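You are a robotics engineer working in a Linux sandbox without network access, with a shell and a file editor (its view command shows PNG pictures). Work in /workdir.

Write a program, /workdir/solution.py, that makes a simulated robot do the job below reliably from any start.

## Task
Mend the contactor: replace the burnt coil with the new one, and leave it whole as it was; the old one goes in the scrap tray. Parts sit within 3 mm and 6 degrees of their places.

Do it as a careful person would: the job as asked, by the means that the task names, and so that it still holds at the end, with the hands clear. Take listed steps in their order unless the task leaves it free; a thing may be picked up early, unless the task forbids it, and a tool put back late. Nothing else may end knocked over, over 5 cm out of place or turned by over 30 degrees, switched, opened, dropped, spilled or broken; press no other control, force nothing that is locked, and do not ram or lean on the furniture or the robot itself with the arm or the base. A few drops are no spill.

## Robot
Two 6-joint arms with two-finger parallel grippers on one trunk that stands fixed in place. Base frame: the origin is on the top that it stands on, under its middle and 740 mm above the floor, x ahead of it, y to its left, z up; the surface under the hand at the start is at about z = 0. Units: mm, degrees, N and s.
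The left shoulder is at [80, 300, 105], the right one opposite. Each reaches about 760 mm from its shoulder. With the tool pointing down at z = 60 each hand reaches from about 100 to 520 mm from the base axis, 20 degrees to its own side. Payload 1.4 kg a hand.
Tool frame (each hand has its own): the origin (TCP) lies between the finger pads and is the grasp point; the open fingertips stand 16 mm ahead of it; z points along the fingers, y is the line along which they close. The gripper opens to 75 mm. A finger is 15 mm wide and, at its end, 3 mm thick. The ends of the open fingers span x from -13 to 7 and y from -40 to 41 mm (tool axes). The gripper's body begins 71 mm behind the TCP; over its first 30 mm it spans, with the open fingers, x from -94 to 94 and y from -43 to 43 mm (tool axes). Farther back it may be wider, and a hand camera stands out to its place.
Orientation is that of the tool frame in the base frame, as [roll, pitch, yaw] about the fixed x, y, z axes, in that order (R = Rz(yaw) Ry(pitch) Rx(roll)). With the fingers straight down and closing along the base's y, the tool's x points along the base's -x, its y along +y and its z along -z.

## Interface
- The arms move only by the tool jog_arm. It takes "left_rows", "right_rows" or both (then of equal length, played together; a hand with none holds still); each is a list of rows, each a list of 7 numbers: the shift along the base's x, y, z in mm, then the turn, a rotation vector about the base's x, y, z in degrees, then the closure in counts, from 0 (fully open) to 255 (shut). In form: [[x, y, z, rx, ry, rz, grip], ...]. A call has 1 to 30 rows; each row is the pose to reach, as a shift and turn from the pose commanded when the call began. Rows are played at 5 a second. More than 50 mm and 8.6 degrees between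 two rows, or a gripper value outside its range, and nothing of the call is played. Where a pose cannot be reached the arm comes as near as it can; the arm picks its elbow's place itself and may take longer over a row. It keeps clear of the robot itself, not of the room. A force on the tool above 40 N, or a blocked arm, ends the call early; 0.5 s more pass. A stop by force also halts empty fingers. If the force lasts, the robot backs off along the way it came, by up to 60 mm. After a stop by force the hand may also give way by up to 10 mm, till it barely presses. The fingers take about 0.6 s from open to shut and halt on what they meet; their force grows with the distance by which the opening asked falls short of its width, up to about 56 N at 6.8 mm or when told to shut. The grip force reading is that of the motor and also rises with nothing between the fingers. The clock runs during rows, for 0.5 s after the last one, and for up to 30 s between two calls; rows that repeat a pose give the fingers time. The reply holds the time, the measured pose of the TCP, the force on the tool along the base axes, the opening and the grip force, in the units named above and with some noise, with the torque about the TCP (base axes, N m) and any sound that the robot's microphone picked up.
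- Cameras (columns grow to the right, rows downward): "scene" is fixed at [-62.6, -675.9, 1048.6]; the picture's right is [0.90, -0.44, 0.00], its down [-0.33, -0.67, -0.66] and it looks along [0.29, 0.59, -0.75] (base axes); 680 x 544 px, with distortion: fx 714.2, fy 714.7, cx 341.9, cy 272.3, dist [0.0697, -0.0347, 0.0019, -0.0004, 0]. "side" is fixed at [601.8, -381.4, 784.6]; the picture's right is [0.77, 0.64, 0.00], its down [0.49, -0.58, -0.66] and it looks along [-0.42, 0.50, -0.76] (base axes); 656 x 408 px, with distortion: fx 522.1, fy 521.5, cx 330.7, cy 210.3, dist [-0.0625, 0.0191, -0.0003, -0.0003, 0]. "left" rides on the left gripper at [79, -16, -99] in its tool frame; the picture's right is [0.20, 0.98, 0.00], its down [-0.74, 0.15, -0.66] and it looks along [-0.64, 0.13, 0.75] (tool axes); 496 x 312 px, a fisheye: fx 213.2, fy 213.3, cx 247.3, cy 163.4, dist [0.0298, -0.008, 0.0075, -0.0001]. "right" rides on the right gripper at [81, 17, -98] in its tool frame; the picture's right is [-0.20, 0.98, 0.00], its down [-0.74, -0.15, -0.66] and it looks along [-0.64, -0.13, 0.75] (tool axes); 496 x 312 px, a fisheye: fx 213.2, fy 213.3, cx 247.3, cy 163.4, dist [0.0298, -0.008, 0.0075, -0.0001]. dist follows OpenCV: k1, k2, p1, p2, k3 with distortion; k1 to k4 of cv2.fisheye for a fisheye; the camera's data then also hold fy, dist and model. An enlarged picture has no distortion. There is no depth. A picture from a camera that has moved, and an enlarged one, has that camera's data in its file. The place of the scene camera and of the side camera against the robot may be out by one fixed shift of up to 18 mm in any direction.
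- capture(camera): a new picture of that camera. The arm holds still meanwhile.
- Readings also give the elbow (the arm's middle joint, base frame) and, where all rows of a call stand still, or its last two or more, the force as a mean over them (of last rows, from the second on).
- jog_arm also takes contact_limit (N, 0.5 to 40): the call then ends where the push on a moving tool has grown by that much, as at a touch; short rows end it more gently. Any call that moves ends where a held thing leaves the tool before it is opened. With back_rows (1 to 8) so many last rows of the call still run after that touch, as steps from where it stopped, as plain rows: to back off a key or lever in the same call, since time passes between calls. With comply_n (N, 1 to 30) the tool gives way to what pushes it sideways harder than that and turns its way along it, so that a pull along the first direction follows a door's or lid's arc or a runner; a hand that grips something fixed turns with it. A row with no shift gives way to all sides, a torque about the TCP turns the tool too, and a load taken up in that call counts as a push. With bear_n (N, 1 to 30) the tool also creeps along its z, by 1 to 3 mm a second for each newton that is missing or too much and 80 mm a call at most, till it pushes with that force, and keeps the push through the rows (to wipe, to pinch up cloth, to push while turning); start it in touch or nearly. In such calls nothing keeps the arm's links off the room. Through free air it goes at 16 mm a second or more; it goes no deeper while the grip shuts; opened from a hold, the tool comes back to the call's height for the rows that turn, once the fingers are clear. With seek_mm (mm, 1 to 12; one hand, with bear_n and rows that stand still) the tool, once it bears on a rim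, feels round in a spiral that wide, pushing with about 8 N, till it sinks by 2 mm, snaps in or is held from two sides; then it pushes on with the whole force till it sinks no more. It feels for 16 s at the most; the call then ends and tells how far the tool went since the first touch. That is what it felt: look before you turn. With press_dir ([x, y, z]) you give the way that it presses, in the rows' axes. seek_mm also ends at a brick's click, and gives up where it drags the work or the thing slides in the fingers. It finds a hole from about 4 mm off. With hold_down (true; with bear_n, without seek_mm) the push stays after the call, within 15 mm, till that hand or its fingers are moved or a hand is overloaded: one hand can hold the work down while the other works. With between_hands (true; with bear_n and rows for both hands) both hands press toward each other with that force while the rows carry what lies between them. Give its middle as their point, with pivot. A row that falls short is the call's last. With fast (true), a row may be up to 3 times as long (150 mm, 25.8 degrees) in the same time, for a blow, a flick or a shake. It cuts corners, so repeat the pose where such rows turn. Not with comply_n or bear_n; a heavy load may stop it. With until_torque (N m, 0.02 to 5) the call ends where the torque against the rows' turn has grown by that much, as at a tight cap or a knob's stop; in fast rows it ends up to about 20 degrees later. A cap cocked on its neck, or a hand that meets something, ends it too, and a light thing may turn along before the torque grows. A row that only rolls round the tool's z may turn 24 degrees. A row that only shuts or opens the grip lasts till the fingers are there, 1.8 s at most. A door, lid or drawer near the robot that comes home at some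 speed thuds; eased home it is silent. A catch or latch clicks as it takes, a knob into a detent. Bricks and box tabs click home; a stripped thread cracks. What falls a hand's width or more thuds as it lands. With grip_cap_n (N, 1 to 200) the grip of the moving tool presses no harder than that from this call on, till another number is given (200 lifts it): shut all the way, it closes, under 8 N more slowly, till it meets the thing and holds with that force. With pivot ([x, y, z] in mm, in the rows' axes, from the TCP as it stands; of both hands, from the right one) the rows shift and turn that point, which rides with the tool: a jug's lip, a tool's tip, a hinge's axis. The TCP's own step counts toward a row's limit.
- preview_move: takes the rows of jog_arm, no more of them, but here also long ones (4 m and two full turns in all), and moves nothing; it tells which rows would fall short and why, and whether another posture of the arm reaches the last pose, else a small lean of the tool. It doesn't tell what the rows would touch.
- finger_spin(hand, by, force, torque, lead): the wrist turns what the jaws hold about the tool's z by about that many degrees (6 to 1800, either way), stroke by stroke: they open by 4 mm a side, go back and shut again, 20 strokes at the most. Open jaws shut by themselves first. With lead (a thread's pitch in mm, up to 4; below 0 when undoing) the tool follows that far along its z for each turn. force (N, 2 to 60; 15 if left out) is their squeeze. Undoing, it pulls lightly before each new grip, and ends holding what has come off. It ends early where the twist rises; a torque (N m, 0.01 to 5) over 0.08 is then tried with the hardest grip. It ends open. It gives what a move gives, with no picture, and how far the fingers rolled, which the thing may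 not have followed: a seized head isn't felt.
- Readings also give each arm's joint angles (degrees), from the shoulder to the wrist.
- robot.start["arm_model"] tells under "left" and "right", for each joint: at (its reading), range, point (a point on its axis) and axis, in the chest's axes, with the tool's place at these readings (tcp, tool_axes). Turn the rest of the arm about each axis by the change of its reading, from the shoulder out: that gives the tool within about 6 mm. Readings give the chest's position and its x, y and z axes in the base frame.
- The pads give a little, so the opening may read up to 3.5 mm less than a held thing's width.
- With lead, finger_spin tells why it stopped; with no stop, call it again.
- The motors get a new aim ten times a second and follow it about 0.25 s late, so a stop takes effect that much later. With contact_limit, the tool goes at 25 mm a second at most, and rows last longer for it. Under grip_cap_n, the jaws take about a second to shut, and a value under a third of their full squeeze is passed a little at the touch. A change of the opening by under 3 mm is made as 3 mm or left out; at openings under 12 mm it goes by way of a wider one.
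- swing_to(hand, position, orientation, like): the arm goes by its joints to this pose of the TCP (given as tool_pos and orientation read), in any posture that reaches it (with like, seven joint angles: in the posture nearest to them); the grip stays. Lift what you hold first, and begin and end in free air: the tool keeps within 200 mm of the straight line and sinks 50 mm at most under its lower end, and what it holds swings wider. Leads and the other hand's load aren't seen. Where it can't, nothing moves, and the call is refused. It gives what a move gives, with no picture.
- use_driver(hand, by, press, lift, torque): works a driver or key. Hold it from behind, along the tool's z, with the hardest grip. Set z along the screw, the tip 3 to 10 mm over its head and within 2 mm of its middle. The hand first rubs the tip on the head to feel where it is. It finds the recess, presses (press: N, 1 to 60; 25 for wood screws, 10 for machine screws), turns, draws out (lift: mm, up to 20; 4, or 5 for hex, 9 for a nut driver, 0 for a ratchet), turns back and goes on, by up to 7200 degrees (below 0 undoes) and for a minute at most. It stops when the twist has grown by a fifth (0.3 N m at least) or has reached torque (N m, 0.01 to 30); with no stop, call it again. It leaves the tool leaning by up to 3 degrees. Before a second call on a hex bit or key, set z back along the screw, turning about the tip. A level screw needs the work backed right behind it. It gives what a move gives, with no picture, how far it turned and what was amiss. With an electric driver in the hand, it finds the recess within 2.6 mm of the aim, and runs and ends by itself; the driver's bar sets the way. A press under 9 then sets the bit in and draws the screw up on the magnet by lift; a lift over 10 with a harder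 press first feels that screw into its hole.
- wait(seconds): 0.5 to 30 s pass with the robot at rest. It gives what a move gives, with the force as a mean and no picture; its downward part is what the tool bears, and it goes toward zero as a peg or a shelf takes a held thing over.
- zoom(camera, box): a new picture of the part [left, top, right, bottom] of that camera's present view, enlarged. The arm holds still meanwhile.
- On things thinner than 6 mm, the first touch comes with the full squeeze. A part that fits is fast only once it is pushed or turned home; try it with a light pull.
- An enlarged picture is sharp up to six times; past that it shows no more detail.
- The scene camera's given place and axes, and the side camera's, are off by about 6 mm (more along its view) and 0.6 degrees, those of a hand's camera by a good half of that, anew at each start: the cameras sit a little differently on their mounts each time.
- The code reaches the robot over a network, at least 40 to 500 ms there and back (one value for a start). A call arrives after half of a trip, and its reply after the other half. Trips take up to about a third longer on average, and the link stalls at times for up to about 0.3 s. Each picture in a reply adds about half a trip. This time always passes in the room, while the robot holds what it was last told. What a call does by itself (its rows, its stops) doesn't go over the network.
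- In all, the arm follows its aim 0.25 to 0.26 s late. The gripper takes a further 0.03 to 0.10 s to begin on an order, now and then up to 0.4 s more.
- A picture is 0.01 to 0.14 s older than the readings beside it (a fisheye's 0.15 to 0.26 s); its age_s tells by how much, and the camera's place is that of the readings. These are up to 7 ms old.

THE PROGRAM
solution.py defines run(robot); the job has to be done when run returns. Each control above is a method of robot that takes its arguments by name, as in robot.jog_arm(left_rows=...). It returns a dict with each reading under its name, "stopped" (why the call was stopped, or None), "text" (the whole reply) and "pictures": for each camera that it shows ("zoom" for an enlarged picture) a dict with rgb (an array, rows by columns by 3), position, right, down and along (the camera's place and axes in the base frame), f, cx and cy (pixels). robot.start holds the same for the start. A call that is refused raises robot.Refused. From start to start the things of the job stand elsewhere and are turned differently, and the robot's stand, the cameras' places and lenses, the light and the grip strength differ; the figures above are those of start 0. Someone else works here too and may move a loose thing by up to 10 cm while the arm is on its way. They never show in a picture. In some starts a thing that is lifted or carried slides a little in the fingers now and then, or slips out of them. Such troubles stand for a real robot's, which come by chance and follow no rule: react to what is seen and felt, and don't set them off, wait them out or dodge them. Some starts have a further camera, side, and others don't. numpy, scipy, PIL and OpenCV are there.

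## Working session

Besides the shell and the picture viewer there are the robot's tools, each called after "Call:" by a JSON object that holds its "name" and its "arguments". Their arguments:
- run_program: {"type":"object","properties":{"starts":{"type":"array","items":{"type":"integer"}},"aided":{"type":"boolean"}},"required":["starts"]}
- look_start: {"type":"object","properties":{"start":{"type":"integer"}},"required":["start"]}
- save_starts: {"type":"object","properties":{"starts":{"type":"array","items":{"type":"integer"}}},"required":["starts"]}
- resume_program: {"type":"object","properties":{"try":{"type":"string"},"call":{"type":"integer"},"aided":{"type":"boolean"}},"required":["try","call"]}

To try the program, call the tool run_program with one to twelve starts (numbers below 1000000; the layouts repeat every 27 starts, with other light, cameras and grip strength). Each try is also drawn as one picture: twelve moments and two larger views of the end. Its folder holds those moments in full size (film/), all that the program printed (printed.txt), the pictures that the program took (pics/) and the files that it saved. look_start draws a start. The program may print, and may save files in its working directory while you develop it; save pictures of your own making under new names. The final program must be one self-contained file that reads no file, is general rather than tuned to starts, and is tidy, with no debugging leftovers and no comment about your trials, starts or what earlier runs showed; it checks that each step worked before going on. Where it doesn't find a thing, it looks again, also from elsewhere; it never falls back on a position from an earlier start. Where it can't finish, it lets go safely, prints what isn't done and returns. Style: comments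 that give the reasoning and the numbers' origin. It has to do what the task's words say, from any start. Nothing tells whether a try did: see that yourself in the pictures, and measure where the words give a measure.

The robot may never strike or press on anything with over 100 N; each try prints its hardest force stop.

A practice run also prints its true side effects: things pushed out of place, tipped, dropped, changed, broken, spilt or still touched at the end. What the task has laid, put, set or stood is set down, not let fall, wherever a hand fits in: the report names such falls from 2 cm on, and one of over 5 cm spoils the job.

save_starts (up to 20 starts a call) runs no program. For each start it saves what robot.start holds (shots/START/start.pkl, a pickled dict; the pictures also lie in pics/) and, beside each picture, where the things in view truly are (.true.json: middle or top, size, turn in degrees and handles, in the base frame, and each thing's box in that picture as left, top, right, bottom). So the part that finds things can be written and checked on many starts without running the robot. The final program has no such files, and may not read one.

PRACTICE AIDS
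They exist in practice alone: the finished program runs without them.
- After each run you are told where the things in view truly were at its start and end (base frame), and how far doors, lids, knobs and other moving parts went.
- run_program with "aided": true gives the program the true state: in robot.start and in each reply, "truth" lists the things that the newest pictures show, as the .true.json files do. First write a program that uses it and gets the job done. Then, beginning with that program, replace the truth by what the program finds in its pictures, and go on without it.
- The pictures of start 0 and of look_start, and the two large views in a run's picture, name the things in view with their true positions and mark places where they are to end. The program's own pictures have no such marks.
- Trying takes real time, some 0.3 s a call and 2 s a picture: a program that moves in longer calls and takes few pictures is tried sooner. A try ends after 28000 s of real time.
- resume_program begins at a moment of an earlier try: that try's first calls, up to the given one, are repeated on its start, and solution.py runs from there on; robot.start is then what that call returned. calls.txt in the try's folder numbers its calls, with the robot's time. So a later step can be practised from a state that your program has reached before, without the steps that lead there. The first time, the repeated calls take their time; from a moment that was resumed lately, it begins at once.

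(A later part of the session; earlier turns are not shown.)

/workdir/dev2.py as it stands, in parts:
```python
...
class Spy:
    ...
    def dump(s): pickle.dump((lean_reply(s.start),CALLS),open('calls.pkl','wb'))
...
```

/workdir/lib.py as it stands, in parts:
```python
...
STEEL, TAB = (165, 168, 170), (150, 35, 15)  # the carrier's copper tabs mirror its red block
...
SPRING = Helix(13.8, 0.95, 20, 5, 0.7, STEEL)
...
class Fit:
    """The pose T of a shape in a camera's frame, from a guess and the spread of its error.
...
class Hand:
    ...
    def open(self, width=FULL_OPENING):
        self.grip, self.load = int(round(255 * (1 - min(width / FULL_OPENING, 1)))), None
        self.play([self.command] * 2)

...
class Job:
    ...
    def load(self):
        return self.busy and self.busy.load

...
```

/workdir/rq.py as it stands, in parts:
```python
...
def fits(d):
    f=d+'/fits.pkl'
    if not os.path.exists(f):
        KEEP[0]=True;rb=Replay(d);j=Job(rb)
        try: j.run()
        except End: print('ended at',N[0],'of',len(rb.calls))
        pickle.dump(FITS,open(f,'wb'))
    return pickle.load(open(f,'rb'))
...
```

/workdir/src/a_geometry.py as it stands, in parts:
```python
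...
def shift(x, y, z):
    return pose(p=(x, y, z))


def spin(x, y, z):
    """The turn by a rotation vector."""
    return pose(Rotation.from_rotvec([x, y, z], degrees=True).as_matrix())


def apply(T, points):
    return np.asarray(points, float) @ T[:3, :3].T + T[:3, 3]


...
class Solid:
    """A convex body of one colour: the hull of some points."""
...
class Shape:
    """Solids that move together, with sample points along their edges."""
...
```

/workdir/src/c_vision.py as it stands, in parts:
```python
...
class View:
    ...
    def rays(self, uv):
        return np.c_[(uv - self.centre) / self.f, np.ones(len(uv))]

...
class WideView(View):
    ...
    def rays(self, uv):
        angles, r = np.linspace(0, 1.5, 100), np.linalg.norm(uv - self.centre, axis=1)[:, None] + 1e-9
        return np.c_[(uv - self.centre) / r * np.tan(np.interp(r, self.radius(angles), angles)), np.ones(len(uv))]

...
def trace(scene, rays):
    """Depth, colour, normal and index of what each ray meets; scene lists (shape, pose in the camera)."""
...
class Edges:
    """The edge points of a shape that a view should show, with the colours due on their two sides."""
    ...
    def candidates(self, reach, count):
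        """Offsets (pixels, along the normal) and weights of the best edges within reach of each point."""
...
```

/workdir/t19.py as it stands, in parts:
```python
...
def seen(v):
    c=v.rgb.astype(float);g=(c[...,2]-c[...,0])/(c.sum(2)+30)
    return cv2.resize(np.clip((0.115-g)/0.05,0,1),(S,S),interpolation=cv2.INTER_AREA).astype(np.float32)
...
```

View /workdir/runs/029_start12/film.png

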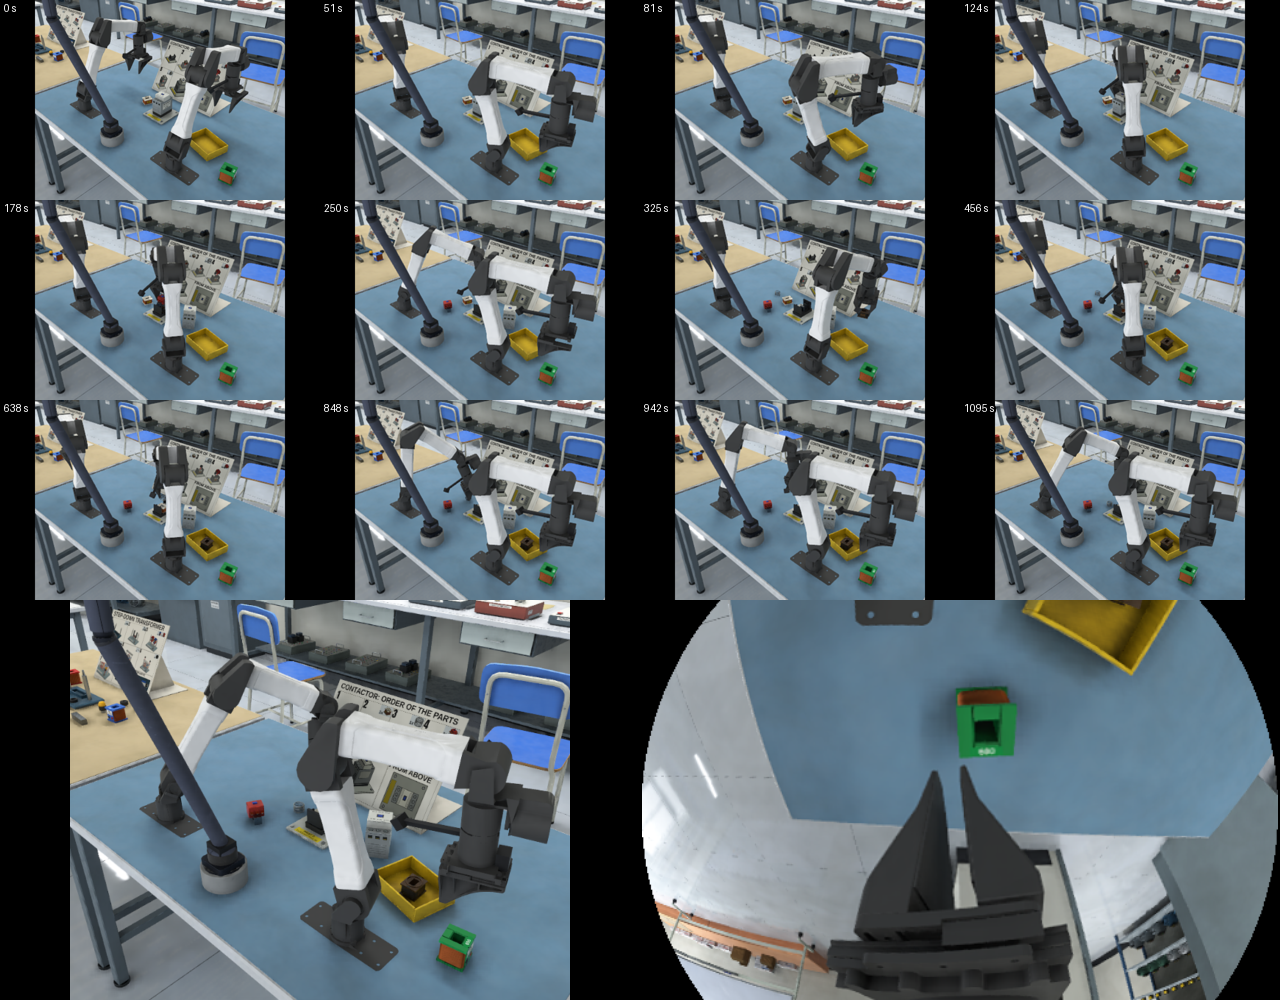

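```bash
cd /workdir && python3 - <<'E'
import pickle,glob,re,numpy as np
s,c=pickle.load(open('runs/029_start14/calls.pkl','rb'))
for i,(n,k,r) in enumerate(c[:12]):
    if n=='jog_arm': print(i+1,list(k),len(list(k.values())[0]),r['right_joint angles'],r['right_contact_force'],[l[:260] for l in r['text'].split('\n') if 'reach' in l])
s,c=pickle.load(open('runs/029_start12/calls.pkl','rb'))
for i,(n,k,r) in enumerate(c):
    m=[l[:260] for l in r['text'].split('\n') if 'reach' in l]
    if m: print(i+1,list(k),r['right_joint angles'],r['left_joint angles'],m)
E
awk -F'[][]' '$2>=267 && $2<=380' runs/029_start12/log.txt | cut -c1-175 | grep -v "fit BASE" | head -120
```

```text
1 ['left_rows'] 11 [0.7, 23.9, 0.0, 73.7, 78.3, 89.5, 0.7] [0.1, 0.3, -0.5] []
3 ['left_rows'] 2 [0.7, 23.9, 0.0, 73.7, 78.3, 89.5, 0.7] [-1.2, 0.2, 0.3] []
4 ['left_rows'] 24 [0.7, 23.9, 0.0, 73.7, 78.3, 89.5, 0.7] [0.7, 0.6, 0.1] []
5 ['right_rows'] 11 [5.2, -15.0, 0.0, 108.6, 84.2, 90.0, -19.5] [0.2, -0.1, -1.7] []
7 ['right_rows'] 2 [5.2, -15.0, 0.0, 108.6, 84.3, 90.1, -19.5] [0.4, -0.5, -0.2] []
8 ['right_rows'] 24 [-67.4, -15.8, 0.0, 108.6, 82.5, 90.1, 2.4] [0.7, -0.5, 0.4] []
9 ['right_rows'] 1 [-67.6, -15.9, 0.0, 108.6, 82.3, 89.7, 2.5] [0.3, 0.4, 0.3] []
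10 ['right_rows'] 4 [-67.5, -15.8, 0.0, 108.8, 82.5, 90.1, 2.6] [-1.0, 0.6, -2.3] []
11 ['right_rows'] 1 [-67.3, -15.9, 0.0, 108.9, 82.3, 89.9, 2.6] [0.4, -2.0, 0.7] []
12 ['right_rows'] 4 [-67.5, -15.8, 0.0, 108.9, 82.5, 90.3, 2.5] [0.8, -0.2, -0.8] []
294 ['left_rows'] [-67.5, -16.1, 0.0, 109.2, 84.7, 90.0, 2.6] [59.4, 44.0, 0.0, 51.9, 87.6, 95.4, -36.6] ['left hand out of reach, approached as far as the arm can: row 3 (row 3: joint 4 at its end (1 is at the shoulder); short by 3.0 mm and 3.0 degrees)']
[267]     fit NEW_COIL q=0.94 n=374 f=415 d=[ 0.4 -0.2 -0.4 -0.2  0.4  0.1]
[267]   in seat new coil True [ 0.  -0.6  0.4 -0.7  0.3 -0.1]
[267] > take spring seat t=466.5
[267]   taking left q=[ 18.  10. 117.  43.  88. -16.] grasp=[  0.   5.  22.  -8.  -8. -90.] w=30 (30, 20, 50)
[267]   route right n=84 top=163
[268]   route left n=57 top=162
[271]     fit SPRING q=0.81 n=554 f=640 d=[ 1.3 -3.5 -0.1 -0.6  0.3  1.8]
[271]     gap 2.77 0.12
[272]   straight l to [330.5 222.9  49.3] short [-3.1  1.6 -1.5  0.1  0.4  0.2] F [ 2.4 -0.6  0.7] w 48.9
[273]   straight l to [330.5 222.9  21.3] short [0.5 0.7 0.3 0.1 0.2 0.1] F [-0.9  0.1 -0.4] w 48.9
[273] > steer left spring    t=486.7
[274]     fit SPRING q=0.88 n=579 f=570 d=[-1.7 -0.5 -0.4 -0.8  0.4 -0.6]
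[274]     gap 1.05 1.70
[275]   shut w 29.1
[276]   straight l to [330.5 223.6  28.1] short [-1.  -1.4  0.1 -0.1 -0.2 -0.1] F [ 0.4 -0.8 -0.6] w 29.1
[277]   straight l to [330.5 223.6  41.1] short [-0.2 -1.3  0.6 -0.1 -0.1 -0.2] F [-1.9  0.7 -0.5] w 29.1
[278]     fit SPRING q=0.86 n=575 f=571 d=[ 1.5 -0.2  0.2 -0.3 -0.6 -0.2]
[278]   in seat new coil True [ 0.  -0.6  0.4 -0.7  0.3 -0.1]
[278] > put left seat t=493.9
[278]   lacking 0
[278]   leaving seat [286. -16.  48.   0.   0.  -1.] q=[ 55.  30.  77.  65.  84. -42.] hold=[ -0.    5.4  24.2  -7.4  -7.  -90.7]
[278]   route left n=40 top=101
[280]     fit SPRING q=0.78 n=574 f=571 d=[ 0.   0.9  0.9  0.2  0.  -0.1]
[281]   carry True
[281] > insert left   t=503.3
[281] > steer left spring    t=503.3
[282]     fit SPRING q=0.74 n=567 f=485 d=[-0.1 -0.5 -0.6 -0.3  0.3  0. ]
[282]     gap 1.98 1.47
[282] > tip_in left  t=503.3
[282] > steer left spring    t=503.3
[283]     fit SPRING q=0.76 n=567 f=489 d=[-0.   0.1  0.1  0.1  0.1 -0. ]
[283]     gap 3.00 19.71
[284]   straight l to [285.6 -12.8  79.1] short [ 0.1  1.1  0.8  0.1 -0.  -0.1] F [-0.5  0.8 -0.8] w 29.1
[288]   nudge z 79.1 short [-1.   0.3  1.4 -0.  -0.   0.2] F [ 0.7 -0.6  0.4] fr [-0.8 -0.7  0.7  0.2]
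[289]     fit SPRING q=0.37 n=568 f=494 d=[-0.   0.3  0.3 -0.2  0.1  0.2]
[289]     fit SPRING q=0.36 n=328 f=494 d=[ -1.1  -6.   -3.6 -20.4   4.7  -0.4]
[289]     fit SPRING q=0.75 n=366 f=494 d=[ 0.8 -4.   0.3 -8.9  1.8 -1.2]
[289]     gap 5.94 -12.19
[290]   straight l to [283.5 -14.1  89.7] short [-0.5  0.2  1.2  0.6  0.4  0.1] F [-3.4  4.4 -2. ] w 29.1
[292]   nudge z 89.7 short [ 0.7 -0.9 -1.4  0.8  0.7 -0.4] F [-2.1  2.1 -0.2] fr [-0.7 -2.1  1.1 -0.3]
[293]     fit SPRING q=0.72 n=429 f=573 d=[-1.6  1.7  0.2 -1.7 -1.  -0.3]
[293]     gap 2.34 1.29
[294] !! TROUBLE in nudge: out of reach
[294] > recover  t=522.2
[296]   rise to 96.3 got 97.0 slack 1.2
[296]   in seat new coil True [ 0.  -0.6  0.4 -0.7  0.3 -0.1]
[296] > put left seat t=525.1
[296]   lacking 0
[296]   leaving seat [286. -16.  48.   0.   0. -46.] q=[ 60.  30.  75.  73.  91. -81.] hold=[  0.1   2.6  34.4   1.8   0.3 -89.6]
[296]   route left n=31 top=107
[297]   carry True
[297] > insert left   t=529.8
[297] > steer left spring    t=529.8
[298]     fit SPRING q=0.58 n=400 f=506 d=[ 1.8 -4.5 -2.3 -4.5 -0.7 -0. ]
[298]     fit SPRING q=0.38 n=367 f=506 d=[  3.  -11.6  -6.3 -25.6  -3.5  -0.5]
[298]     fit SPRING q=0.35 n=393 f=506 d=[  2.4 -10.7   2.5 -27.   -1.6  -1. ]
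[298]     fit SPRING q=0.20 n=367 f=506 d=[  3.3 -15.7   6.7 -36.2  -5.7  -0.8]
[298]     gap 1.07 0.00
[298] > tip_in left  t=529.8
[298] > steer left spring    t=529.8
[299]     fit SPRING q=0.52 n=376 f=512 d=[ 0.3 -0.9 -1.2 -1.  -0.8  0.2]
[299]     fit SPRING q=0.50 n=325 f=512 d=[-0.   0.7  9.7 -9.4 -1.1 -0.5]
[299]     fit SPRING q=0.49 n=346 f=512 d=[  2.   -6.7   9.3 -25.2  -4.1   0.5]
[299]     fit SPRING q=0.57 n=313 f=512 d=[ 3.  -7.7 10.7 -6.4 -4.3 -0.1]
[299]     gap 4.41 13.06
[300]   straight l to [285.2 -15.1  93.5] short [-0.6  0.7  0.2  0.   0.7  0.2] F [-0.1  1.1 -0.1] w 29.1
[304]   nudge z 93.5 short [ 0.1 -0.9  3.5  0.2  0.3 -0.4] F [ 0.5 -1.2 -1.2] fr [-0.8 -1.2  0.6 -0.5]
[305]     fit SPRING q=0.81 n=365 f=512 d=[ 0.2 -1.8 -0.5 -0.9  1.5  0.2]
[305]     gap 2.36 -4.64
[309]   nudge z 94.2 short [-0.7 -0.2  0.7  0.2 -1.3 -0. ] F [-0.1 -0.5 -0.8] fr [-0.9 -1.5  0.6 -0.8]
[310]     fit SPRING q=0.75 n=366 f=519 d=[-0.2 -0.1 -0.2 -0.1  0.8  0.2]
[310]     gap 1.92 -0.99
[313]   nudge z 94.4 short [-0.8 -0.1  0.6 -0.2 -1.9 -0.5] F [-0.6  2.1 -2. ] fr [-0.9 -1.5  0.6 -0.8]
[314]     fit SPRING q=0.74 n=371 f=522 d=[-0.3  0.2  0.3  0.3  1.1  0.2]
[314]     gap 1.74 -0.31
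[315]   nudge z 94.0 short [-1.   0.6 -1.1 -1.5 -1.9 -0.5] F [ 0.4 -1.2 -0.7] fr [-0.9 -1.5  0.6 -0.8]
[316]     fit SPRING q=0.78 n=398 f=523 d=[-0.2  3.   1.7  1.8 -0.6 -0.1]
[316]     gap 3.60 2.82
[319]   nudge z 92.1 short [-0.  -0.4  0.5  0.5 -1.1  0.3] F [-1.   0.3  0. ] fr [-0.8 -1.7  1.  -0.9]
[320]     fit SPRING q=0.49 n=373 f=504 d=[ 0.6 -2.5 -0.4 -1.5 -0.1  0.1]
[320]     fit SPRING q=0.74 n=336 f=504 d=[ -0.3  -0.3   9.2 -22.2  -0.4  -0.6]
[320]     gap 5.05 8.52
[321]   straight l to [278.  -20.8  80.8] short [-1.7  4.   3.2  1.5  0.5 -0.4] F [ 0.   1.5 -0.6] w 29.1
[325]   nudge z 80.8 short [-0.7 -0.8  0.   0.5 -0.6 -0.2] F [ 0.9 -1.   0. ] fr [-0.6 -1.9  0.9 -1.1]
[326]     fit SPRING q=0.80 n=332 f=504 d=[-1.7 -2.  -0.6 -3.7  0.5  0.7]
[326]     gap 2.44 -1.19
[330]   nudge z 81.0 short [-0.5 -0.6 -0.7  0.9 -1.1 -0.2] F [ 0.3 -2.9 -0.6] fr [-0.6 -1.8  1.3 -1. ]
[331]     fit SPRING q=0.78 n=320 f=504 d=[-0.7  2.4 -0.4  0.6  0.3  0.4]
[331]     gap 2.05 -0.02
[333]   nudge z 81.1 short [-0.2 -0.3 -0.3  0.9 -1.1 -0.6] F [-0.4  0.9 -0.9] fr [-0.6 -1.6  1.3 -0.9]
[334]     fit SPRING q=0.80 n=318 f=502 d=[-0.1 -0.2 -1.2  0.  -0.5  0.2]
[334]     gap 1.48 -1.84
[336]   lower 3.0 held=False z 49.4 F [ 0.5 -1.6  1.2]
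[337]   bear [-2.1 -2.1 -1. ] z 77.1 lean 7.9 F [1.1 1.7 0.8] M [-0.01, 0.09, -0.02]
[341]   rise to 92.6 got 90.6 slack 1.4
[342]     fit SPRING q=0.64 n=363 f=515 d=[-3.2  0.6  3.1  1.8 -0.7 -0.1]
[342]   in seat new coil True [ 0.  -0.6  0.4 -0.7  0.3 -0.1]
[342]   in seat spring False [-0.9 -0.7  3.5  3.  -1.4 -0. ]
[342] > take spring seat t=596.3
[342]   taking right q=[49. 15. 99. 50. 94. 16.] grasp=[ -1.  -5.  22.  10. -13.  75.] w=30 (30, 20, 50)
[342]   route left n=93 top=160
[344]   route right n=82 top=160
[348]     fit SPRING q=0.76 n=584 f=492 d=[ 3.3  1.6  0.5  2.6 -0.7  1. ]
[348]     gap 3.67 -0.63
[349]   straight r to [281.  -20.9 103.2] short [-1.4 -1.1 -4.4 -0.4  0.7  0.2] F [-1.  -0.5 -0.5] w 50.4
[350]   straight r to [281.  -20.9  75.2] short [-0.1 -1.3  2.1  0.2 -0.1 -0.2] F [ 2.6  0.7 -0.7] w 50.4
[350] > steer right spring    t=624.7
[351]     fit SPRING q=0.66 n=600 f=423 d=[ 0.7  0.4  2.1  1.1 -1.5  0.1]
[351]     gap 1.13 -2.36
[353]   nudge z 75.1 short [-0.7  0.1 -0.7 -0.4 -1.9 -0.1] F [-0.8 -0.3 -0.5] fr [-0.8 -0.8  1.   0.3]
[354]     fit SPRING q=0.70 n=600 f=427 d=[-0.2 -0.6  0.7 -0.8 -0.5 -0.7]
[354]     gap 1.05 0.52
[355]   shut w 28.8
[356]   straight r to [281.5 -21.2  83.2] short [-0.  -1.3 -0.3 -0.1  0.1 -0.1] F [ 0.4  1.  -0.1] w 28.8
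[357]   straight r to [281.5 -21.2  96.2] short [-0.5 -0.1  0.   0.1 -0.1  0. ] F [-1.9 -1.7 -0.7] w 28.8
[358]     fit SPRING q=0.62 n=567 f=471 d=[-1.4  1.  -1.   1.   1.  -0.1]
[358]     fit SPRING q=0.82 n=550 f=471 d=[ 1.7  7.4 -5.7 -5.8  4.3 -0.5]
[358]   in seat new coil True [ 0.  -0.6  0.4 -0.7  0.3 -0.1]
[358] > put right seat t=636.0
[358]   lacking 3
```

```bash
cd /workdir && cp lib.py v/lib29.py && timeout 560 python3 rq.py runs/029_start12 SPRING 283 289 289p 293 305p 342p
```

```text
ended at 611 of 611
```

View /workdir/v/a.png

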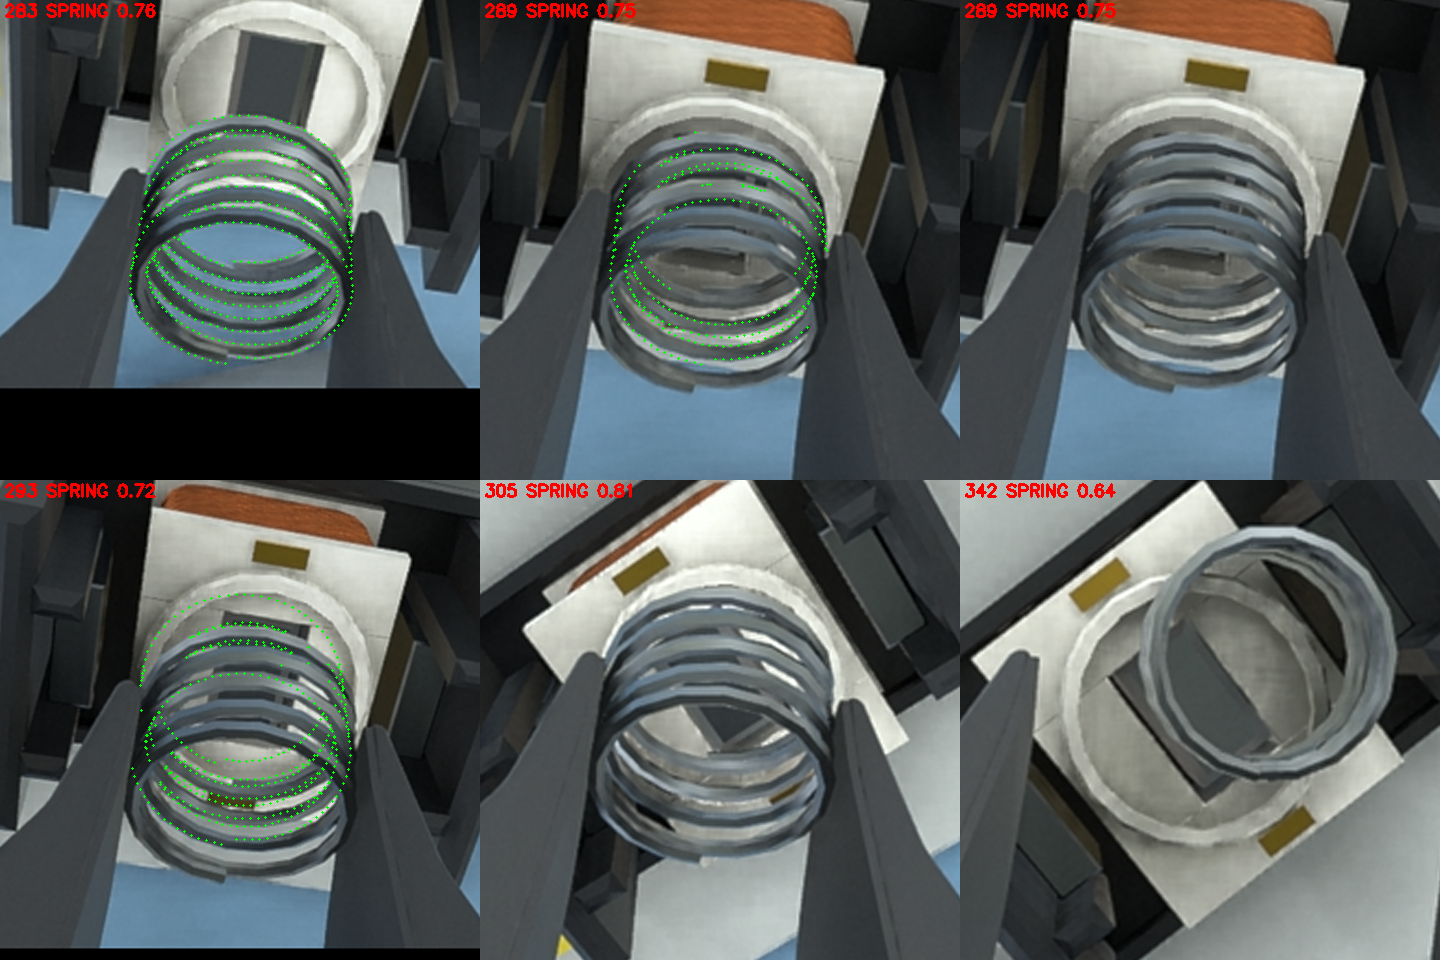

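```bash
cd /workdir && cat > t41.py <<'E'
import sys;from rq import *
for d in sys.argv[1:]: F=fits('runs/'+d);print(d,len(F))
E
(OMP_NUM_THREADS=1 timeout 570 python3 t41.py 029_start0 029_start3 & OMP_NUM_THREADS=1 timeout 570 python3 t41.py 029_start2 029_start4; wait); ls -la runs/*/fits.pkl; cat v/springphoto.py | head -40
```

```text
The contactor is mended, and the burnt coil is in the scrap tray.
029_start0 175
The contactor is mended, and the burnt coil is in the scrap tray.
029_start3 297
The contactor is mended, and the burnt coil is in the scrap tray.
029_start2 215
The contactor is mended, and the burnt coil is in the scrap tray.
029_start4 248
-rw-r--r-- 1 agent agent     36466 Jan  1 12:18 runs/011_start1/fits.pkl
-rw-r--r-- 1 agent agent 475471551 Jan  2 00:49 runs/024_start1/fits.pkl
-rw-r--r-- 1 agent agent 438311927 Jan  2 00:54 runs/024_start3/fits.pkl
-rw-r--r-- 1 agent agent 372161312 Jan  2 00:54 runs/024_start5/fits.pkl
-rw-r--r-- 1 agent agent 468929711 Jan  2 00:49 runs/024_start6/fits.pkl
-rw-r--r-- 1 agent agent 338474987 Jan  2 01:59 runs/025_start8/fits.pkl
-rw-r--r-- 1 agent agent 336303939 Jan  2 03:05 runs/026_start12/fits.pkl
-rw-r--r-- 1 agent agent 405752351 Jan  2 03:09 runs/026_start13/fits.pkl
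-rw-r--r-- 1 agent agent 409672895 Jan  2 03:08 runs/026_start19/fits.pkl
-rw-r--r-- 1 agent agent 299050357 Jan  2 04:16 runs/029_start0/fits.pkl
-rw-r--r-- 1 agent agent 442150806 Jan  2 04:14 runs/029_start12/fits.pkl
-rw-r--r-- 1 agent agent 358273433 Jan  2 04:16 runs/029_start2/fits.pkl
-rw-r--r-- 1 agent agent 379835502 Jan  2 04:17 runs/029_start3/fits.pkl
-rw-r--r-- 1 agent agent 347133961 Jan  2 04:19 runs/029_start4/fits.pkl
import sys;sys.path.insert(0,'/workdir')
from dev2 import *
_f=Fit.__init__
def f(self,view,shape,guess,*a,**k):
    if shape is SPRING: self.T,self.quality,self.count,self.information=guess,1,0,np.zeros((6,6))
    else: _f(self,view,shape,guess,*a,**k)
Fit.__init__=f
def run(robot):
    spy=Spy(robot);j=Job(spy);b=j.bench
    try:
        j.survey()
        for p in (b.cover,b.carrier,b.spring): j.bring(p,'table')
        h=j.busy;c=b.spring.T[:3,3];pics=[]
        for d,z,pi,yw in ((0,50,15,0),(60,50,25,0),(60,50,25,40),(60,50,25,-40),(0,80,0,0)):
            yw+=heading(h.tool@spin(0,180,0))*0
            try: j.travel(h,h.joints_for(aimed(c+apply(spin(0,0,yw),[-d,0,z]),pi,yw)))
            except Trouble: continue
            v=h.zoom(apply(b.spring.T,SPRING.hull*1.3));pics.append((v,inv(v.T)@b.spring.T))
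        pickle.dump(pics,open('spring.pkl','wb'))
        j.withdraw();b.sights.clear()
        for h in j.hands: j.view_from(h,0)
    except Trouble as e: print('TROUBLE',e)
    finally: spy.dump()
```

```bash
cd /workdir && rm -f runs/024*/fits.pkl runs/025*/fits.pkl && cat > t42.py <<'E'
from dev2 import *
D=[]
for d in '029_start0 029_start2 029_start3 029_start4 029_start12 026_start13 026_start19'.split():
    F=pickle.load(open(f'runs/{d}/fits.pkl','rb'));seen=set()
    for f in F:
        if f['name']!='SPRING' or f['call'] in seen: continue
        seen.add(f['call'])
        if d=='029_start12' and f['call']>289: continue
        f['run']=d;f['view'].smooth=f['view'].smooth.astype(np.float16);D.append(f)
pickle.dump(D,open('v/springs.pkl','wb'));print(len(D))
E
python3 t42.py; cat > t43.py <<'E'
from dev2 import *
import sys
D=pickle.load(open('v/springs.pkl','rb'))
mode=sys.argv[1]
if mode!='old':
    _e=Edges.__init__
    def e(s,view,shape,T,others=()):
        _e(s,view,shape,T,others)
        if 'n' in mode: s.brighter=s.brighter*0
        if 't' in mode: s.tint=s.tint*0
        if 'a' in mode: s.sure=s.sure|True
    Edges.__init__=e
    if 'd' in mode: SPRING.colour=np.array([100,106,112.])
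tr=[];fa=[]
for f in D[::2]+[D[i] for i in range(len(D)) if D[i]['run']=='029_start12' and D[i]['call']==289]:
    v=f['view'];v.smooth=v.smooth.astype(np.float32)
    t=Fit(v,SPRING,f['T'],(1.5,.7,1.5,1.5,2,1.5),f['others'],f['about'])
    bad=[]
    for dz in (-10,-5,5):
        g=Fit(v,SPRING,f['T']@shift(0,0,dz),(3,1,3,3,8,3),f['others'],f['about'])
        if np.linalg.norm(apply(g.T,SPRING.hull)-apply(t.T,SPRING.hull),axis=1).max()>2.5: bad.append((g.merit,g.quality))
    b=max(bad,default=(0,0));tr.append((t.quality,t.merit));fa.append(b[::-1])
tr=np.array(tr);fa=np.array(fa)
print(mode,len(tr),'true q',np.percentile(tr[:,0],[0,5,25,50]),'false q',np.percentile(fa[:,0],[50,75,95,100]),'merit margin',np.percentile(tr[:,1]-fa[:,1],[0,5,25,50]),'last',tr[-1],fa[-1])
E
export OMP_NUM_THREADS=1; time (python3 t43.py old & python3 t43.py na; wait; python3 t43.py nta & python3 t43.py da; wait)
```

```text
175
na 89 true q [0.   0.7  0.84 0.87] false q [0.73 0.81 0.85 0.87] merit margin [-0.02  0.03  0.07  0.1 ] last [0.91 0.77] [0.8  0.66]
old 89 true q [0.   0.63 0.75 0.79] false q [0.62 0.72 0.82 0.86] merit margin [-0.35  0.    0.08  0.13] last [0.39 0.33] [0.82 0.68]
da 89 true q [0.   0.69 0.77 0.8 ] false q [0.66 0.73 0.78 0.83] merit margin [-0.06 -0.02  0.06  0.11] last [0.79 0.67] [0.69 0.58]
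nta 89 true q [0.   0.84 0.88 0.9 ] false q [0.81 0.83 0.86 0.88] merit margin [-0.03  0.04  0.07  0.09] last [0.92 0.78] [0.81 0.67]
real	1m2.344s
user	1m58.438s
sys	0m4.303s
```

```bash
cd /workdir && cat > t43.py <<'E'
from dev2 import *
import sys
D=pickle.load(open('v/springs.pkl','rb'))
def feats(v,T,others):
    e=Edges(v,SPRING,T,others)
    if len(e)<30: return None
    off,w=e.candidates(8,6)
    fd=lambda s,wd=.9:(w*np.exp(-.5*((off-s)/wd)**2)).max(1)
    sc=[(SPRING,T),*others]
    # is the spring's hull on both sides, 5 px away?
    H=[(Shape([Solid(SPRING.hull,STEEL)]),T),*others]
    a,b=(trace(H,v.rays(e.uv+s*3*e.normal))[3]==0 for s in(-1,1))
    wa,wb=(trace(sc,v.rays(e.uv+s*.8*e.normal))[3]==0 for s in(-1,1))
    out=np.where(a&~b,1,np.where(b&~a,-1,0))
    f0=fd(0)>.15
    beyond=((w>.45)&(off*out[:,None]>2.5)).any(1)
    return dict(n=len(e),f0=f0,out=out,beyond=beyond,bg=wa!=wb,tint=e.tint.any(1),tight=fd(0,.5)>.15,ch=np.mean([fd(s)>.15 for s in(-5,-3.5,3.5,5)],0))
_e=Edges.__init__
def e(s,view,shape,T,others=()):
    _e(s,view,shape,T,others);s.brighter=s.brighter*0;s.sure=s.sure|True
Edges.__init__=e
R=[]
for f in D[int(sys.argv[1])::2]:
    v=f['view'];v.smooth=v.smooth.astype(np.float32)
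    t=Fit(v,SPRING,f['T'],(1.5,.7,1.5,1.5,2,1.5),f['others'],f['about'])
    if t.count<100: continue
    bad=[]
    for d in (shift(0,0,-10),shift(0,0,-5),shift(0,0,5),shift(0,0,10)@spin(25,0,0)@shift(0,0,-10),shift(0,0,10)@spin(0,25,0)@shift(0,0,-10),shift(8,0,0),shift(0,8,0)):
        g=Fit(v,SPRING,f['T']@d,(2,2,2,3,3,3),f['others'],shift(0,0,10))
        if np.linalg.norm(apply(g.T,SPRING.hull)-apply(t.T,SPRING.hull),axis=1).max()>3: bad.append(feats(v,g.T,f['others']))
    R.append((f['run'],f['call'],feats(v,t.T,f['others']),[b for b in bad if b]))
pickle.dump(R,open(f'v/sf{sys.argv[1]}.pkl','wb'))
E
export OMP_NUM_THREADS=1; time (python3 t43.py 0 & python3 t43.py 1; wait); cat > t44.py <<'E'
import pickle,numpy as np
np.set_printoptions(precision=2,suppress=True,linewidth=200)
R=sum((pickle.load(open(f'v/sf{k}.pkl','rb')) for k in(0,1)),[])
sh=lambda x,m:x[m].sum()/(m.sum()+10)
M=dict(all=lambda f:sh(f['f0'],f['f0']|True),bg=lambda f:sh(f['f0'],f['bg']),tight=lambda f:sh(f['tight'],f['f0']|True),
 sil=lambda f:sh(f['f0'],f['out']!=0),silclean=lambda f:sh(f['f0']&~f['beyond'],f['out']!=0),
 kappa=lambda f:(f['f0']-f['ch']).sum()/((1-f['ch']).sum()+10),count=lambda f:(f['f0']-f['ch']).sum()/300,
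 prod=lambda f:sh(f['f0'],f['f0']|True)*sh(f['f0'],f['out']!=0))
for k,m in M.items():
    t=np.array([m(r[2]) for r in R]);b=np.array([max([m(x) for x in r[3]],default=0) for r in R]);al=np.array([m(x) for r in R for x in r[3]])
    print(f'{k:9}','true',np.percentile(t,[0,2,10,50]),'best false',np.percentile(b,[50,90,100]),'all false',np.percentile(al,[25,50,75]),'margin',np.percentile(t-b,[0,2,10,50]),'overlap',(al>np.percentile(t,3)).mean().round(3))
E
python3 t44.py
```

```text
all       true [0.   0.68 0.78 0.87] best false [0.75 0.85 0.9 ] all false [0.6  0.69 0.76] margin [-0.03  0.    0.03  0.09] overlap 0.496
bg        true [0.   0.68 0.78 0.88] best false [0.75 0.86 0.9 ] all false [0.58 0.69 0.76] margin [-0.03 -0.    0.03  0.1 ] overlap 0.493
tight     true [0.   0.53 0.59 0.68] best false [0.55 0.63 0.72] all false [0.38 0.45 0.52] margin [-0.03 -0.01  0.05  0.12] overlap 0.227
sil       true [0.   0.7  0.76 0.84] best false [0.73 0.83 0.89] all false [0.54 0.62 0.72] margin [-0.06 -0.04  0.    0.09] overlap 0.207
silclean  true [0.   0.22 0.26 0.44] best false [0.35 0.47 0.58] all false [0.12 0.21 0.32] margin [-0.12 -0.04  0.01  0.11] overlap 0.465
kappa     true [0.   0.45 0.55 0.69] best false [0.5  0.57 0.64] all false [0.2  0.29 0.45] margin [-0.07  0.    0.08  0.21] overlap 0.235
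count     true [0.   0.26 0.35 0.64] best false [0.44 0.78 0.92] all false [0.16 0.24 0.35] margin [-0.08  0.02  0.1   0.19] overlap 0.418
prod      true [0.   0.49 0.61 0.73] best false [0.51 0.71 0.77] all false [0.32 0.43 0.52] margin [-0.04 -0.01  0.04  0.17] overlap 0.312
real	1m21.574s
user	2m36.785s
sys	0m3.945s
```

```bash
cd /workdir && cat >> t44.py <<'E'
for r in R:
    if M['all'](r[2])<.79: print(r[0][4:],r[1],r[2] and r[2]['n'],np.array([M[k](r[2]) for k in('all','sil','kappa')]),'false',round(max([M['all'](x) for x in r[3]],default=0),2),end=' | ')
E
python3 t44.py | tail -1 | fold -w 220; awk -F'[][]' '$2>=358 && $2<=611' runs/029_start12/log.txt | grep -v "fit \|gap\|nudge\|straight\|route\|in seat new" | cut -c1-150 | head -70
```

```text
start0 111 540 [0.78 0.84 0.62] false 0.76 | start0 116 548 [0.71 0.81 0.46] false 0.71 | start0 122 586 [0.79 0.76 0.71] false 0.62 | start2 178 548 [0.78 0.76 0.61] false 0.69 | start3 115 567 [0.68 0.73 0.44] false 0.
65 | start3 123 574 [0.66 0.74 0.38] false 0.63 | start3 129 586 [0.79 0.75 0.71] false 0.59 | start4 121 568 [0.69 0.68 0.46] false 0.67 | start4 128 576 [0.71 0.82 0.5 ] false 0.67 | start12 126 542 [0.78 0.81 0.62] fa
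lse 0.72 | start13 163 567 [0.78 0.82 0.59] false 0.74 | start13 301 567 [0.74 0.65 0.63] false 0.55 | start0 114 565 [0.74 0.79 0.53] false 0.73 | start3 118 572 [0.69 0.72 0.46] false 0.58 | start4 124 571 [0.72 0.8  0
.53] false 0.64 | start4 132 583 [0.78 0.77 0.53] false 0.73 | start12 121 548 [0.78 0.79 0.6 ] false 0.67 | start12 128 541 [0.76 0.8  0.58] false 0.69 | start13 160 536 [0.79 0.77 0.62] false 0.73 | start13 167 570 [0.
79 0.77 0.62] false 0.71 | start13 300 551 [0. 0. 0.] false 0.0 | start13 302 566 [0.65 0.56 0.52] false 0.57 | [358] > put right seat t=636.0
[358]   lacking 3
[359]   rise to 103.6 got 104.4 slack 34.5
[360]   lacking 0
[360]   leaving seat [286. -16.  48.   0.   0.  -1.] q=[ 46.  12. 102.  48.  78. -31.] hold=[ -4.2 -14.8  26.3  13.1 -18.2  74.6]
[361]   carry True
[361] > insert right   t=643.7
[361] > steer right spring    t=643.7
[363] > tip_in right  t=643.7
[363] > steer right spring    t=643.7
[372]   lower 3.0 held=False z 50.8 F [-1.2 -1.1 -0.5]
[373]   bear [ 0.8  2.9 -1. ] z 81.6 lean 8.9 F [-1.3 -1.9 -1.4] M [-0.06, 0.01, -0.04]
[377]   rise to 101.8 got 99.8 slack 35.0
[378] > find spring t=666.3
[378] > pick_out right spring   t=666.3
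[384] > pick_out right spring    t=679.4
[403] > pick_out right spring    t=726.4
[406] > pick_out right spring    t=730.1
[411] > pick_out left spring    t=745.8
[415] > pick_out right spring    t=758.2
[418] > pick_out right spring    t=764.5
[421] > pick_out right spring    t=772.4
[426] > pick_out left spring    t=788.5
[429] > take spring seat t=788.5
[429]   taking left q=[-10.  44.  68.  67.  90.  41.] grasp=[ -6.   5.  10.  67. -73. -73.] w=20 (40, 20, 33)
[434] > steer left spring    t=810.8
[440]   shut w 19.5
[443] > put left seat t=822.1
[443]   lacking 0
[443]   leaving table [329. 115.  14. -55.  74.  40.] q=[ 33.   9. 119.  30.  91.  -2.] hold=[ -6.    3.9   9.8  64.7 -76.  -76.4]
[447]   carry True
[449] > set_down left  t=842.7
[459]   lower 25.0 held=True z 13.4 F [ 3.1 -2.8  0.4]
[461]   rise to 60.7 got 62.7 slack 17.3
[462] > take spring seat t=858.8
[462]   taking left q=[ 12.  28. 104.  61.  62.  66.] grasp=[ -7.  -2.  17.   8. -60.  14.] w=30 (35, 15, 50)
[467] > steer left spring    t=874.0
[485] > recover  t=898.0
[487]   rise to 57.0 got 56.4 slack 16.4
[487] > take spring seat t=901.7
[487]   taking left q=[  9.  27. 110.  56.  58.  61.] grasp=[ -7.  -2.  17.   7. -55.  14.] w=30 (35, 15, 50)
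[492] > steer left spring    t=910.7
[507]   shut w 28.8
[510] > put left seat t=934.2
[510]   lacking 0
[510]   leaving seat [286. -16.  48.   0.   0. -16.] q=[ 69.  17. 106.  40. 141.  60.] hold=[ -5.7  -2.3  18.1  11.  -52.4  20.5]
[513]   carry False
[513] > put left seat t=943.2
[513]   lacking 0
[513] !! TROUBLE in leaving: there is no place for the spring
[513] > recover  t=943.2
[514] > put left table t=952.0
[514]   lacking 0
[514] !! TROUBLE in leaving: there is no place for the spring
[514] > recover  t=952.0
[515] > put left table t=952.9
[515]   lacking 0
[515] !! TROUBLE in leaving: there is no place for the spring
[515] > recover  t=952.9
[516] > put left table t=953.7
[516]   lacking 0
[516] !! TROUBLE in leaving: there is no place for the spring
[516] > recover  t=953.7
[517] > unload  t=954.6
[527]   rise to 71.2 got 71.4 slack 25.2
[527] > find spring t=974.8
[527] > pick_out left spring   t=974.8
[529] > take spring seat t=974.8
[529]   taking left q=[ 43.  19. 104.  45.  88. -16.] grasp=[ -4.   2.  22.  -3. -10. -30.] w=30 (30, 25, 43)
[534] > steer left spring    t=986.5
```

```bash
cd /workdir && awk -F'[][]' '$2>=556 && $2<=611' runs/029_start12/log.txt | grep -v "fit BASE\|route\|in seat new\|steer" | cut -c1-130 | head -70
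```

```text
[556]   rise to 51.3 got 50.8 slack 22.7
[557]     fit SPRING q=0.85 n=500 f=642 d=[-0.7  0.1  1.3 -1.6 -1.9 -0.7]
[557] > take spring seat t=1015.0
[557]   taking left q=[ 31.  10. 117.  42.  90.  -5.] grasp=[ -4.   2.  22.  -3. -10. -30.] w=30 (30, 15, 50)
[560]     fit SPRING q=0.87 n=539 f=639 d=[ 0.2 -0.5 -0.3 -0.  -0.1 -1.3]
[560]     gap 0.49 0.08
[561]   straight l to [303.6 152.2  51.4] short [ 0.4 -2.   1.5 -0.2 -0.2 -0.2] F [ 0.9 -0.6  0.1] w 48.9
[562]   straight l to [303.6 152.2  23.4] short [ 0.5  0.8  1.6 -0.3 -0.3  0.2] F [-0.2 -1.  -0.2] w 48.9
[563]     fit SPRING q=0.88 n=579 f=567 d=[ 0.9 -0.1 -0.2 -0.4 -0.3 -0.7]
[563]     gap 2.13 0.61
[565]   nudge z 21.1 short [ 0.3  0.3 -0.5 -1.3 -0.1 -0. ] F [-1.2  0.4 -0.9] fr [-1.4 -0.7  0.   0.9]
[566]     fit SPRING q=0.89 n=579 f=567 d=[-0.2 -0.6 -0.2  0.  -0.1 -0.6]
[566]     gap 0.47 0.68
[567]   shut w 28.8
[568]   straight l to [304.2 152.5  28.8] short [-1.1  0.1 -1.2  0.   0.  -0.2] F [-1.  -0.4 -0.2] w 28.8
[569]   straight l to [304.2 152.5  36.8] short [-1.  -0.3  0.8  0.  -0.   0.1] F [ 0.6 -0.4  0.1] w 28.8
[570]     fit SPRING q=0.86 n=559 f=567 d=[ 0.7  0.8 -0.3  0.7 -0.7 -0.3]
[570] > put left seat t=1032.5
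[570]   lacking 0
[570]   leaving seat [286. -16.  48.   0.   0. -16.] q=[53. 29. 79. 62. 91.  4.] hold=[ -4.6   2.4  23.4  -2.1  -8.8 -27.1]
[572]     fit SPRING q=0.81 n=555 f=569 d=[-0.3  0.2  0.4 -0.1  0.1 -0.4]
[573]   carry True
[573] > insert left   t=1039.6
[574]     fit SPRING q=0.78 n=548 f=478 d=[ 0.1 -0.2 -0.3  0.2 -0.1 -0.4]
[574]     gap 1.75 2.30
[574] > tip_in left  t=1039.6
[575]     fit SPRING q=0.77 n=548 f=479 d=[ 0.1 -0.1 -0.1 -0.1 -0.  -0.4]
[575]     gap 3.64 20.42
[576]   straight l to [283.1 -13.7  78.7] short [ 0.2 -0.5 -3.1  0.3  0.1 -0.1] F [ 3.2 -2.8  1.5] w 28.8
[579]   nudge z 78.7 short [-0.8  0.  -1.   0.2 -0.7 -0. ] F [ 2.8 -2.7  1.2] fr [-1.4 -0.2  0.1  1.2]
[580]     fit SPRING q=0.67 n=542 f=437 d=[ 0.2  0.  -0.1  0.6 -0.6  0. ]
[580]     fit SPRING q=0.41 n=344 f=437 d=[  2.4  -0.9   0.9  -7.1 -18.5   0.8]
[580]     fit SPRING q=0.34 n=389 f=437 d=[  4.2  -0.9   1.5  -2.6 -14.8   0.9]
[580]     fit SPRING q=0.80 n=281 f=437 d=[  3.7  -1.3   5.5  -5.1 -11.    1. ]
[580]     gap 1.50 0.43
[582]   nudge z 78.8 short [ 0.4 -0.3  1.  -0.3 -0.   0.1] F [ 2.  -2.2  0.7] fr [-1.4 -0.4  0.1  0.9]
[583]     fit SPRING q=0.54 n=542 f=433 d=[-0.7  0.3  0.7 -0.1  0.3 -0.1]
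[583]     fit SPRING q=0.39 n=358 f=433 d=[  3.   -1.1  -0.6  -5.  -16.3   0.3]
[583]     fit SPRING q=0.33 n=299 f=433 d=[  3.8  -2.6   3.1 -12.3 -18.5   0.5]
[583]     fit SPRING q=0.80 n=218 f=433 d=[ 4.9 -2.2  4.5 -4.8  0.9 -0.6]
[583]     gap 5.64 -17.83
[584]   straight l to [277.1 -12.5  95.2] short [-2.6  1.4 -0.6  0.5  0.6  0.3] F [ 0.9 -1.9  0.7] w 28.8
[585]   nudge z 95.2 short [ 0.5 -0.7  1.1  0.2  0.2  0.2] F [-0.4  1.3 -1.3] fr [-1.3 -0.3  0.2  0.6]
[586]     fit SPRING q=0.29 n=538 f=453 d=[ 1.9 -1.3  3.4 -1.3 -1.5 -0.2]
[586]     fit SPRING q=0.39 n=367 f=453 d=[  2.6  -1.4   0.3  -6.2 -13.4  -1.1]
[586]     fit SPRING q=0.77 n=217 f=453 d=[  9.2  -1.4   2.3  -7.  -22.8  -0.7]
[586]     gap 10.30 -9.98
[586] !! TROUBLE in straight: out of reach
[586] > recover  t=1057.3
[588]   rise to 96.0 got 96.0 slack 1.1
[588] > put left seat t=1060.5
[588]   lacking 21
[589]   rise to 121.0 got 120.1 slack 0.6
[590]     fit SPRING q=0.53 n=288 f=497 d=[-0.4  0.2 -0.7  1.4  2.7  0.2]
[590]     fit SPRING q=0.55 n=317 f=497 d=[ 0.6 -1.2  0.5 -3.  -5.6 -0.1]
[590]     fit SPRING q=0.64 n=410 f=497 d=[ 10.4  -2.6   5.6  -5.  -21.    0.2]
[590]     fit SPRING q=0.52 n=394 f=497 d=[ 14.5  -3.7  14.2  -6.2 -22.4  -0.2]
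[590]   lacking 3
[591]   rise to 127.2 got 123.8 slack 1.1
[592]     fit SPRING q=0.49 n=408 f=504 d=[ 0.   0.3 -0.8  0.2  0.4 -0.2]
[592]     fit SPRING q=0.64 n=388 f=504 d=[-0.2 -1.3  5.5 -2.1 -0.6  0.4]
[592]     fit SPRING q=0.61 n=342 f=504 d=[ 9.6 -5.1 28.6 -2.2 -1.6  1.8]
[592]     fit SPRING q=0.52 n=396 f=504 d=[17.  -5.1 18.1 -0.2 -1.1 -1.3]
[592]   lacking 0
[592]   leaving seat [286. -16.  48.   0.   0.  74.] q=[32. 29. 88. 65. 51. 73.] hold=[ 10.6  -5.4  50.1   6.2  38.7 -25.2]
[594]   carry True
[594] > insert left   t=1075.7
[595]     fit SPRING q=0.73 n=361 f=622 d=[-2.7  0.6 -1.5 -0.2  2.  -0.2]
[595]     gap 1.70 0.00
[595] > tip_in left  t=1075.7
```

```bash
cd /workdir && cat > t45.py <<'E'
from dev2 import *
from collections import defaultdict
D=pickle.load(open('v/springs.pkl','rb'));S=defaultdict(list)
for f in D:
    if f['q']<.6 and f['call']!=289: continue
    v=f['view'];v.smooth=v.smooth.astype(np.float32);e=Edges(v,SPRING,f['T'],f['others'])
    if len(e)<100: continue
    sc=[(SPRING,f['T']),*f['others']];a,b=(trace(sc,v.rays(e.uv+s*.8*e.normal)) for s in(-1,1))
    sg=np.where(b[3]==0,1,-1);bg=np.where((b[3]==0)[:,None],a[1],b[1]);t0=e.tint.copy();r=[]
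    for pol,ti in ((0,0),(1,0),(-1,0),(0,1)):
        e.brighter=sg*pol;e.tint=t0*ti;off,w=e.candidates(4,3);r.append((w*np.exp(-.5*(off/.9)**2)).max(1)>.15)
    for c,x in zip(map(tuple,bg.round().astype(int).tolist()),np.array(r).T): S[c].append(x)
for c,x in sorted(S.items(),key=lambda s:-len(s[1]))[:13]: print(c,len(x),'any/brighter/darker/tint',np.mean(x,0))
E
python3 t45.py
```

```text
(105, 150, 185) 33185 any/brighter/darker/tint [0.94 0.32 0.64 0.88]
(235, 235, 232) 16512 any/brighter/darker/tint [0.89 0.32 0.61 0.89]
(58, 58, 62) 13579 any/brighter/darker/tint [0.95 0.9  0.08 0.95]
(165, 168, 170) 11633 any/brighter/darker/tint [0.8  0.4  0.43 0.8 ]
(106, 106, 104) 5828 any/brighter/darker/tint [0.89 0.73 0.18 0.89]
(115, 80, 58) 4992 any/brighter/darker/tint [0.87 0.81 0.09 0.74]
(85, 95, 105) 4505 any/brighter/darker/tint [0.94 0.88 0.08 0.94]
(70, 70, 72) 3380 any/brighter/darker/tint [0.84 0.27 0.61 0.84]
(52, 36, 26) 1941 any/brighter/darker/tint [0.92 0.83 0.13 0.49]
(205, 205, 205) 1092 any/brighter/darker/tint [0.93 0.08 0.88 0.93]
(225, 205, 60) 443 any/brighter/darker/tint [0.98 0.09 0.92 0.95]
(175, 85, 35) 189 any/brighter/darker/tint [0.95 0.44 0.57 0.87]
(160, 168, 178) 186 any/brighter/darker/tint [0.88 0.38 0.64 0.88]
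```

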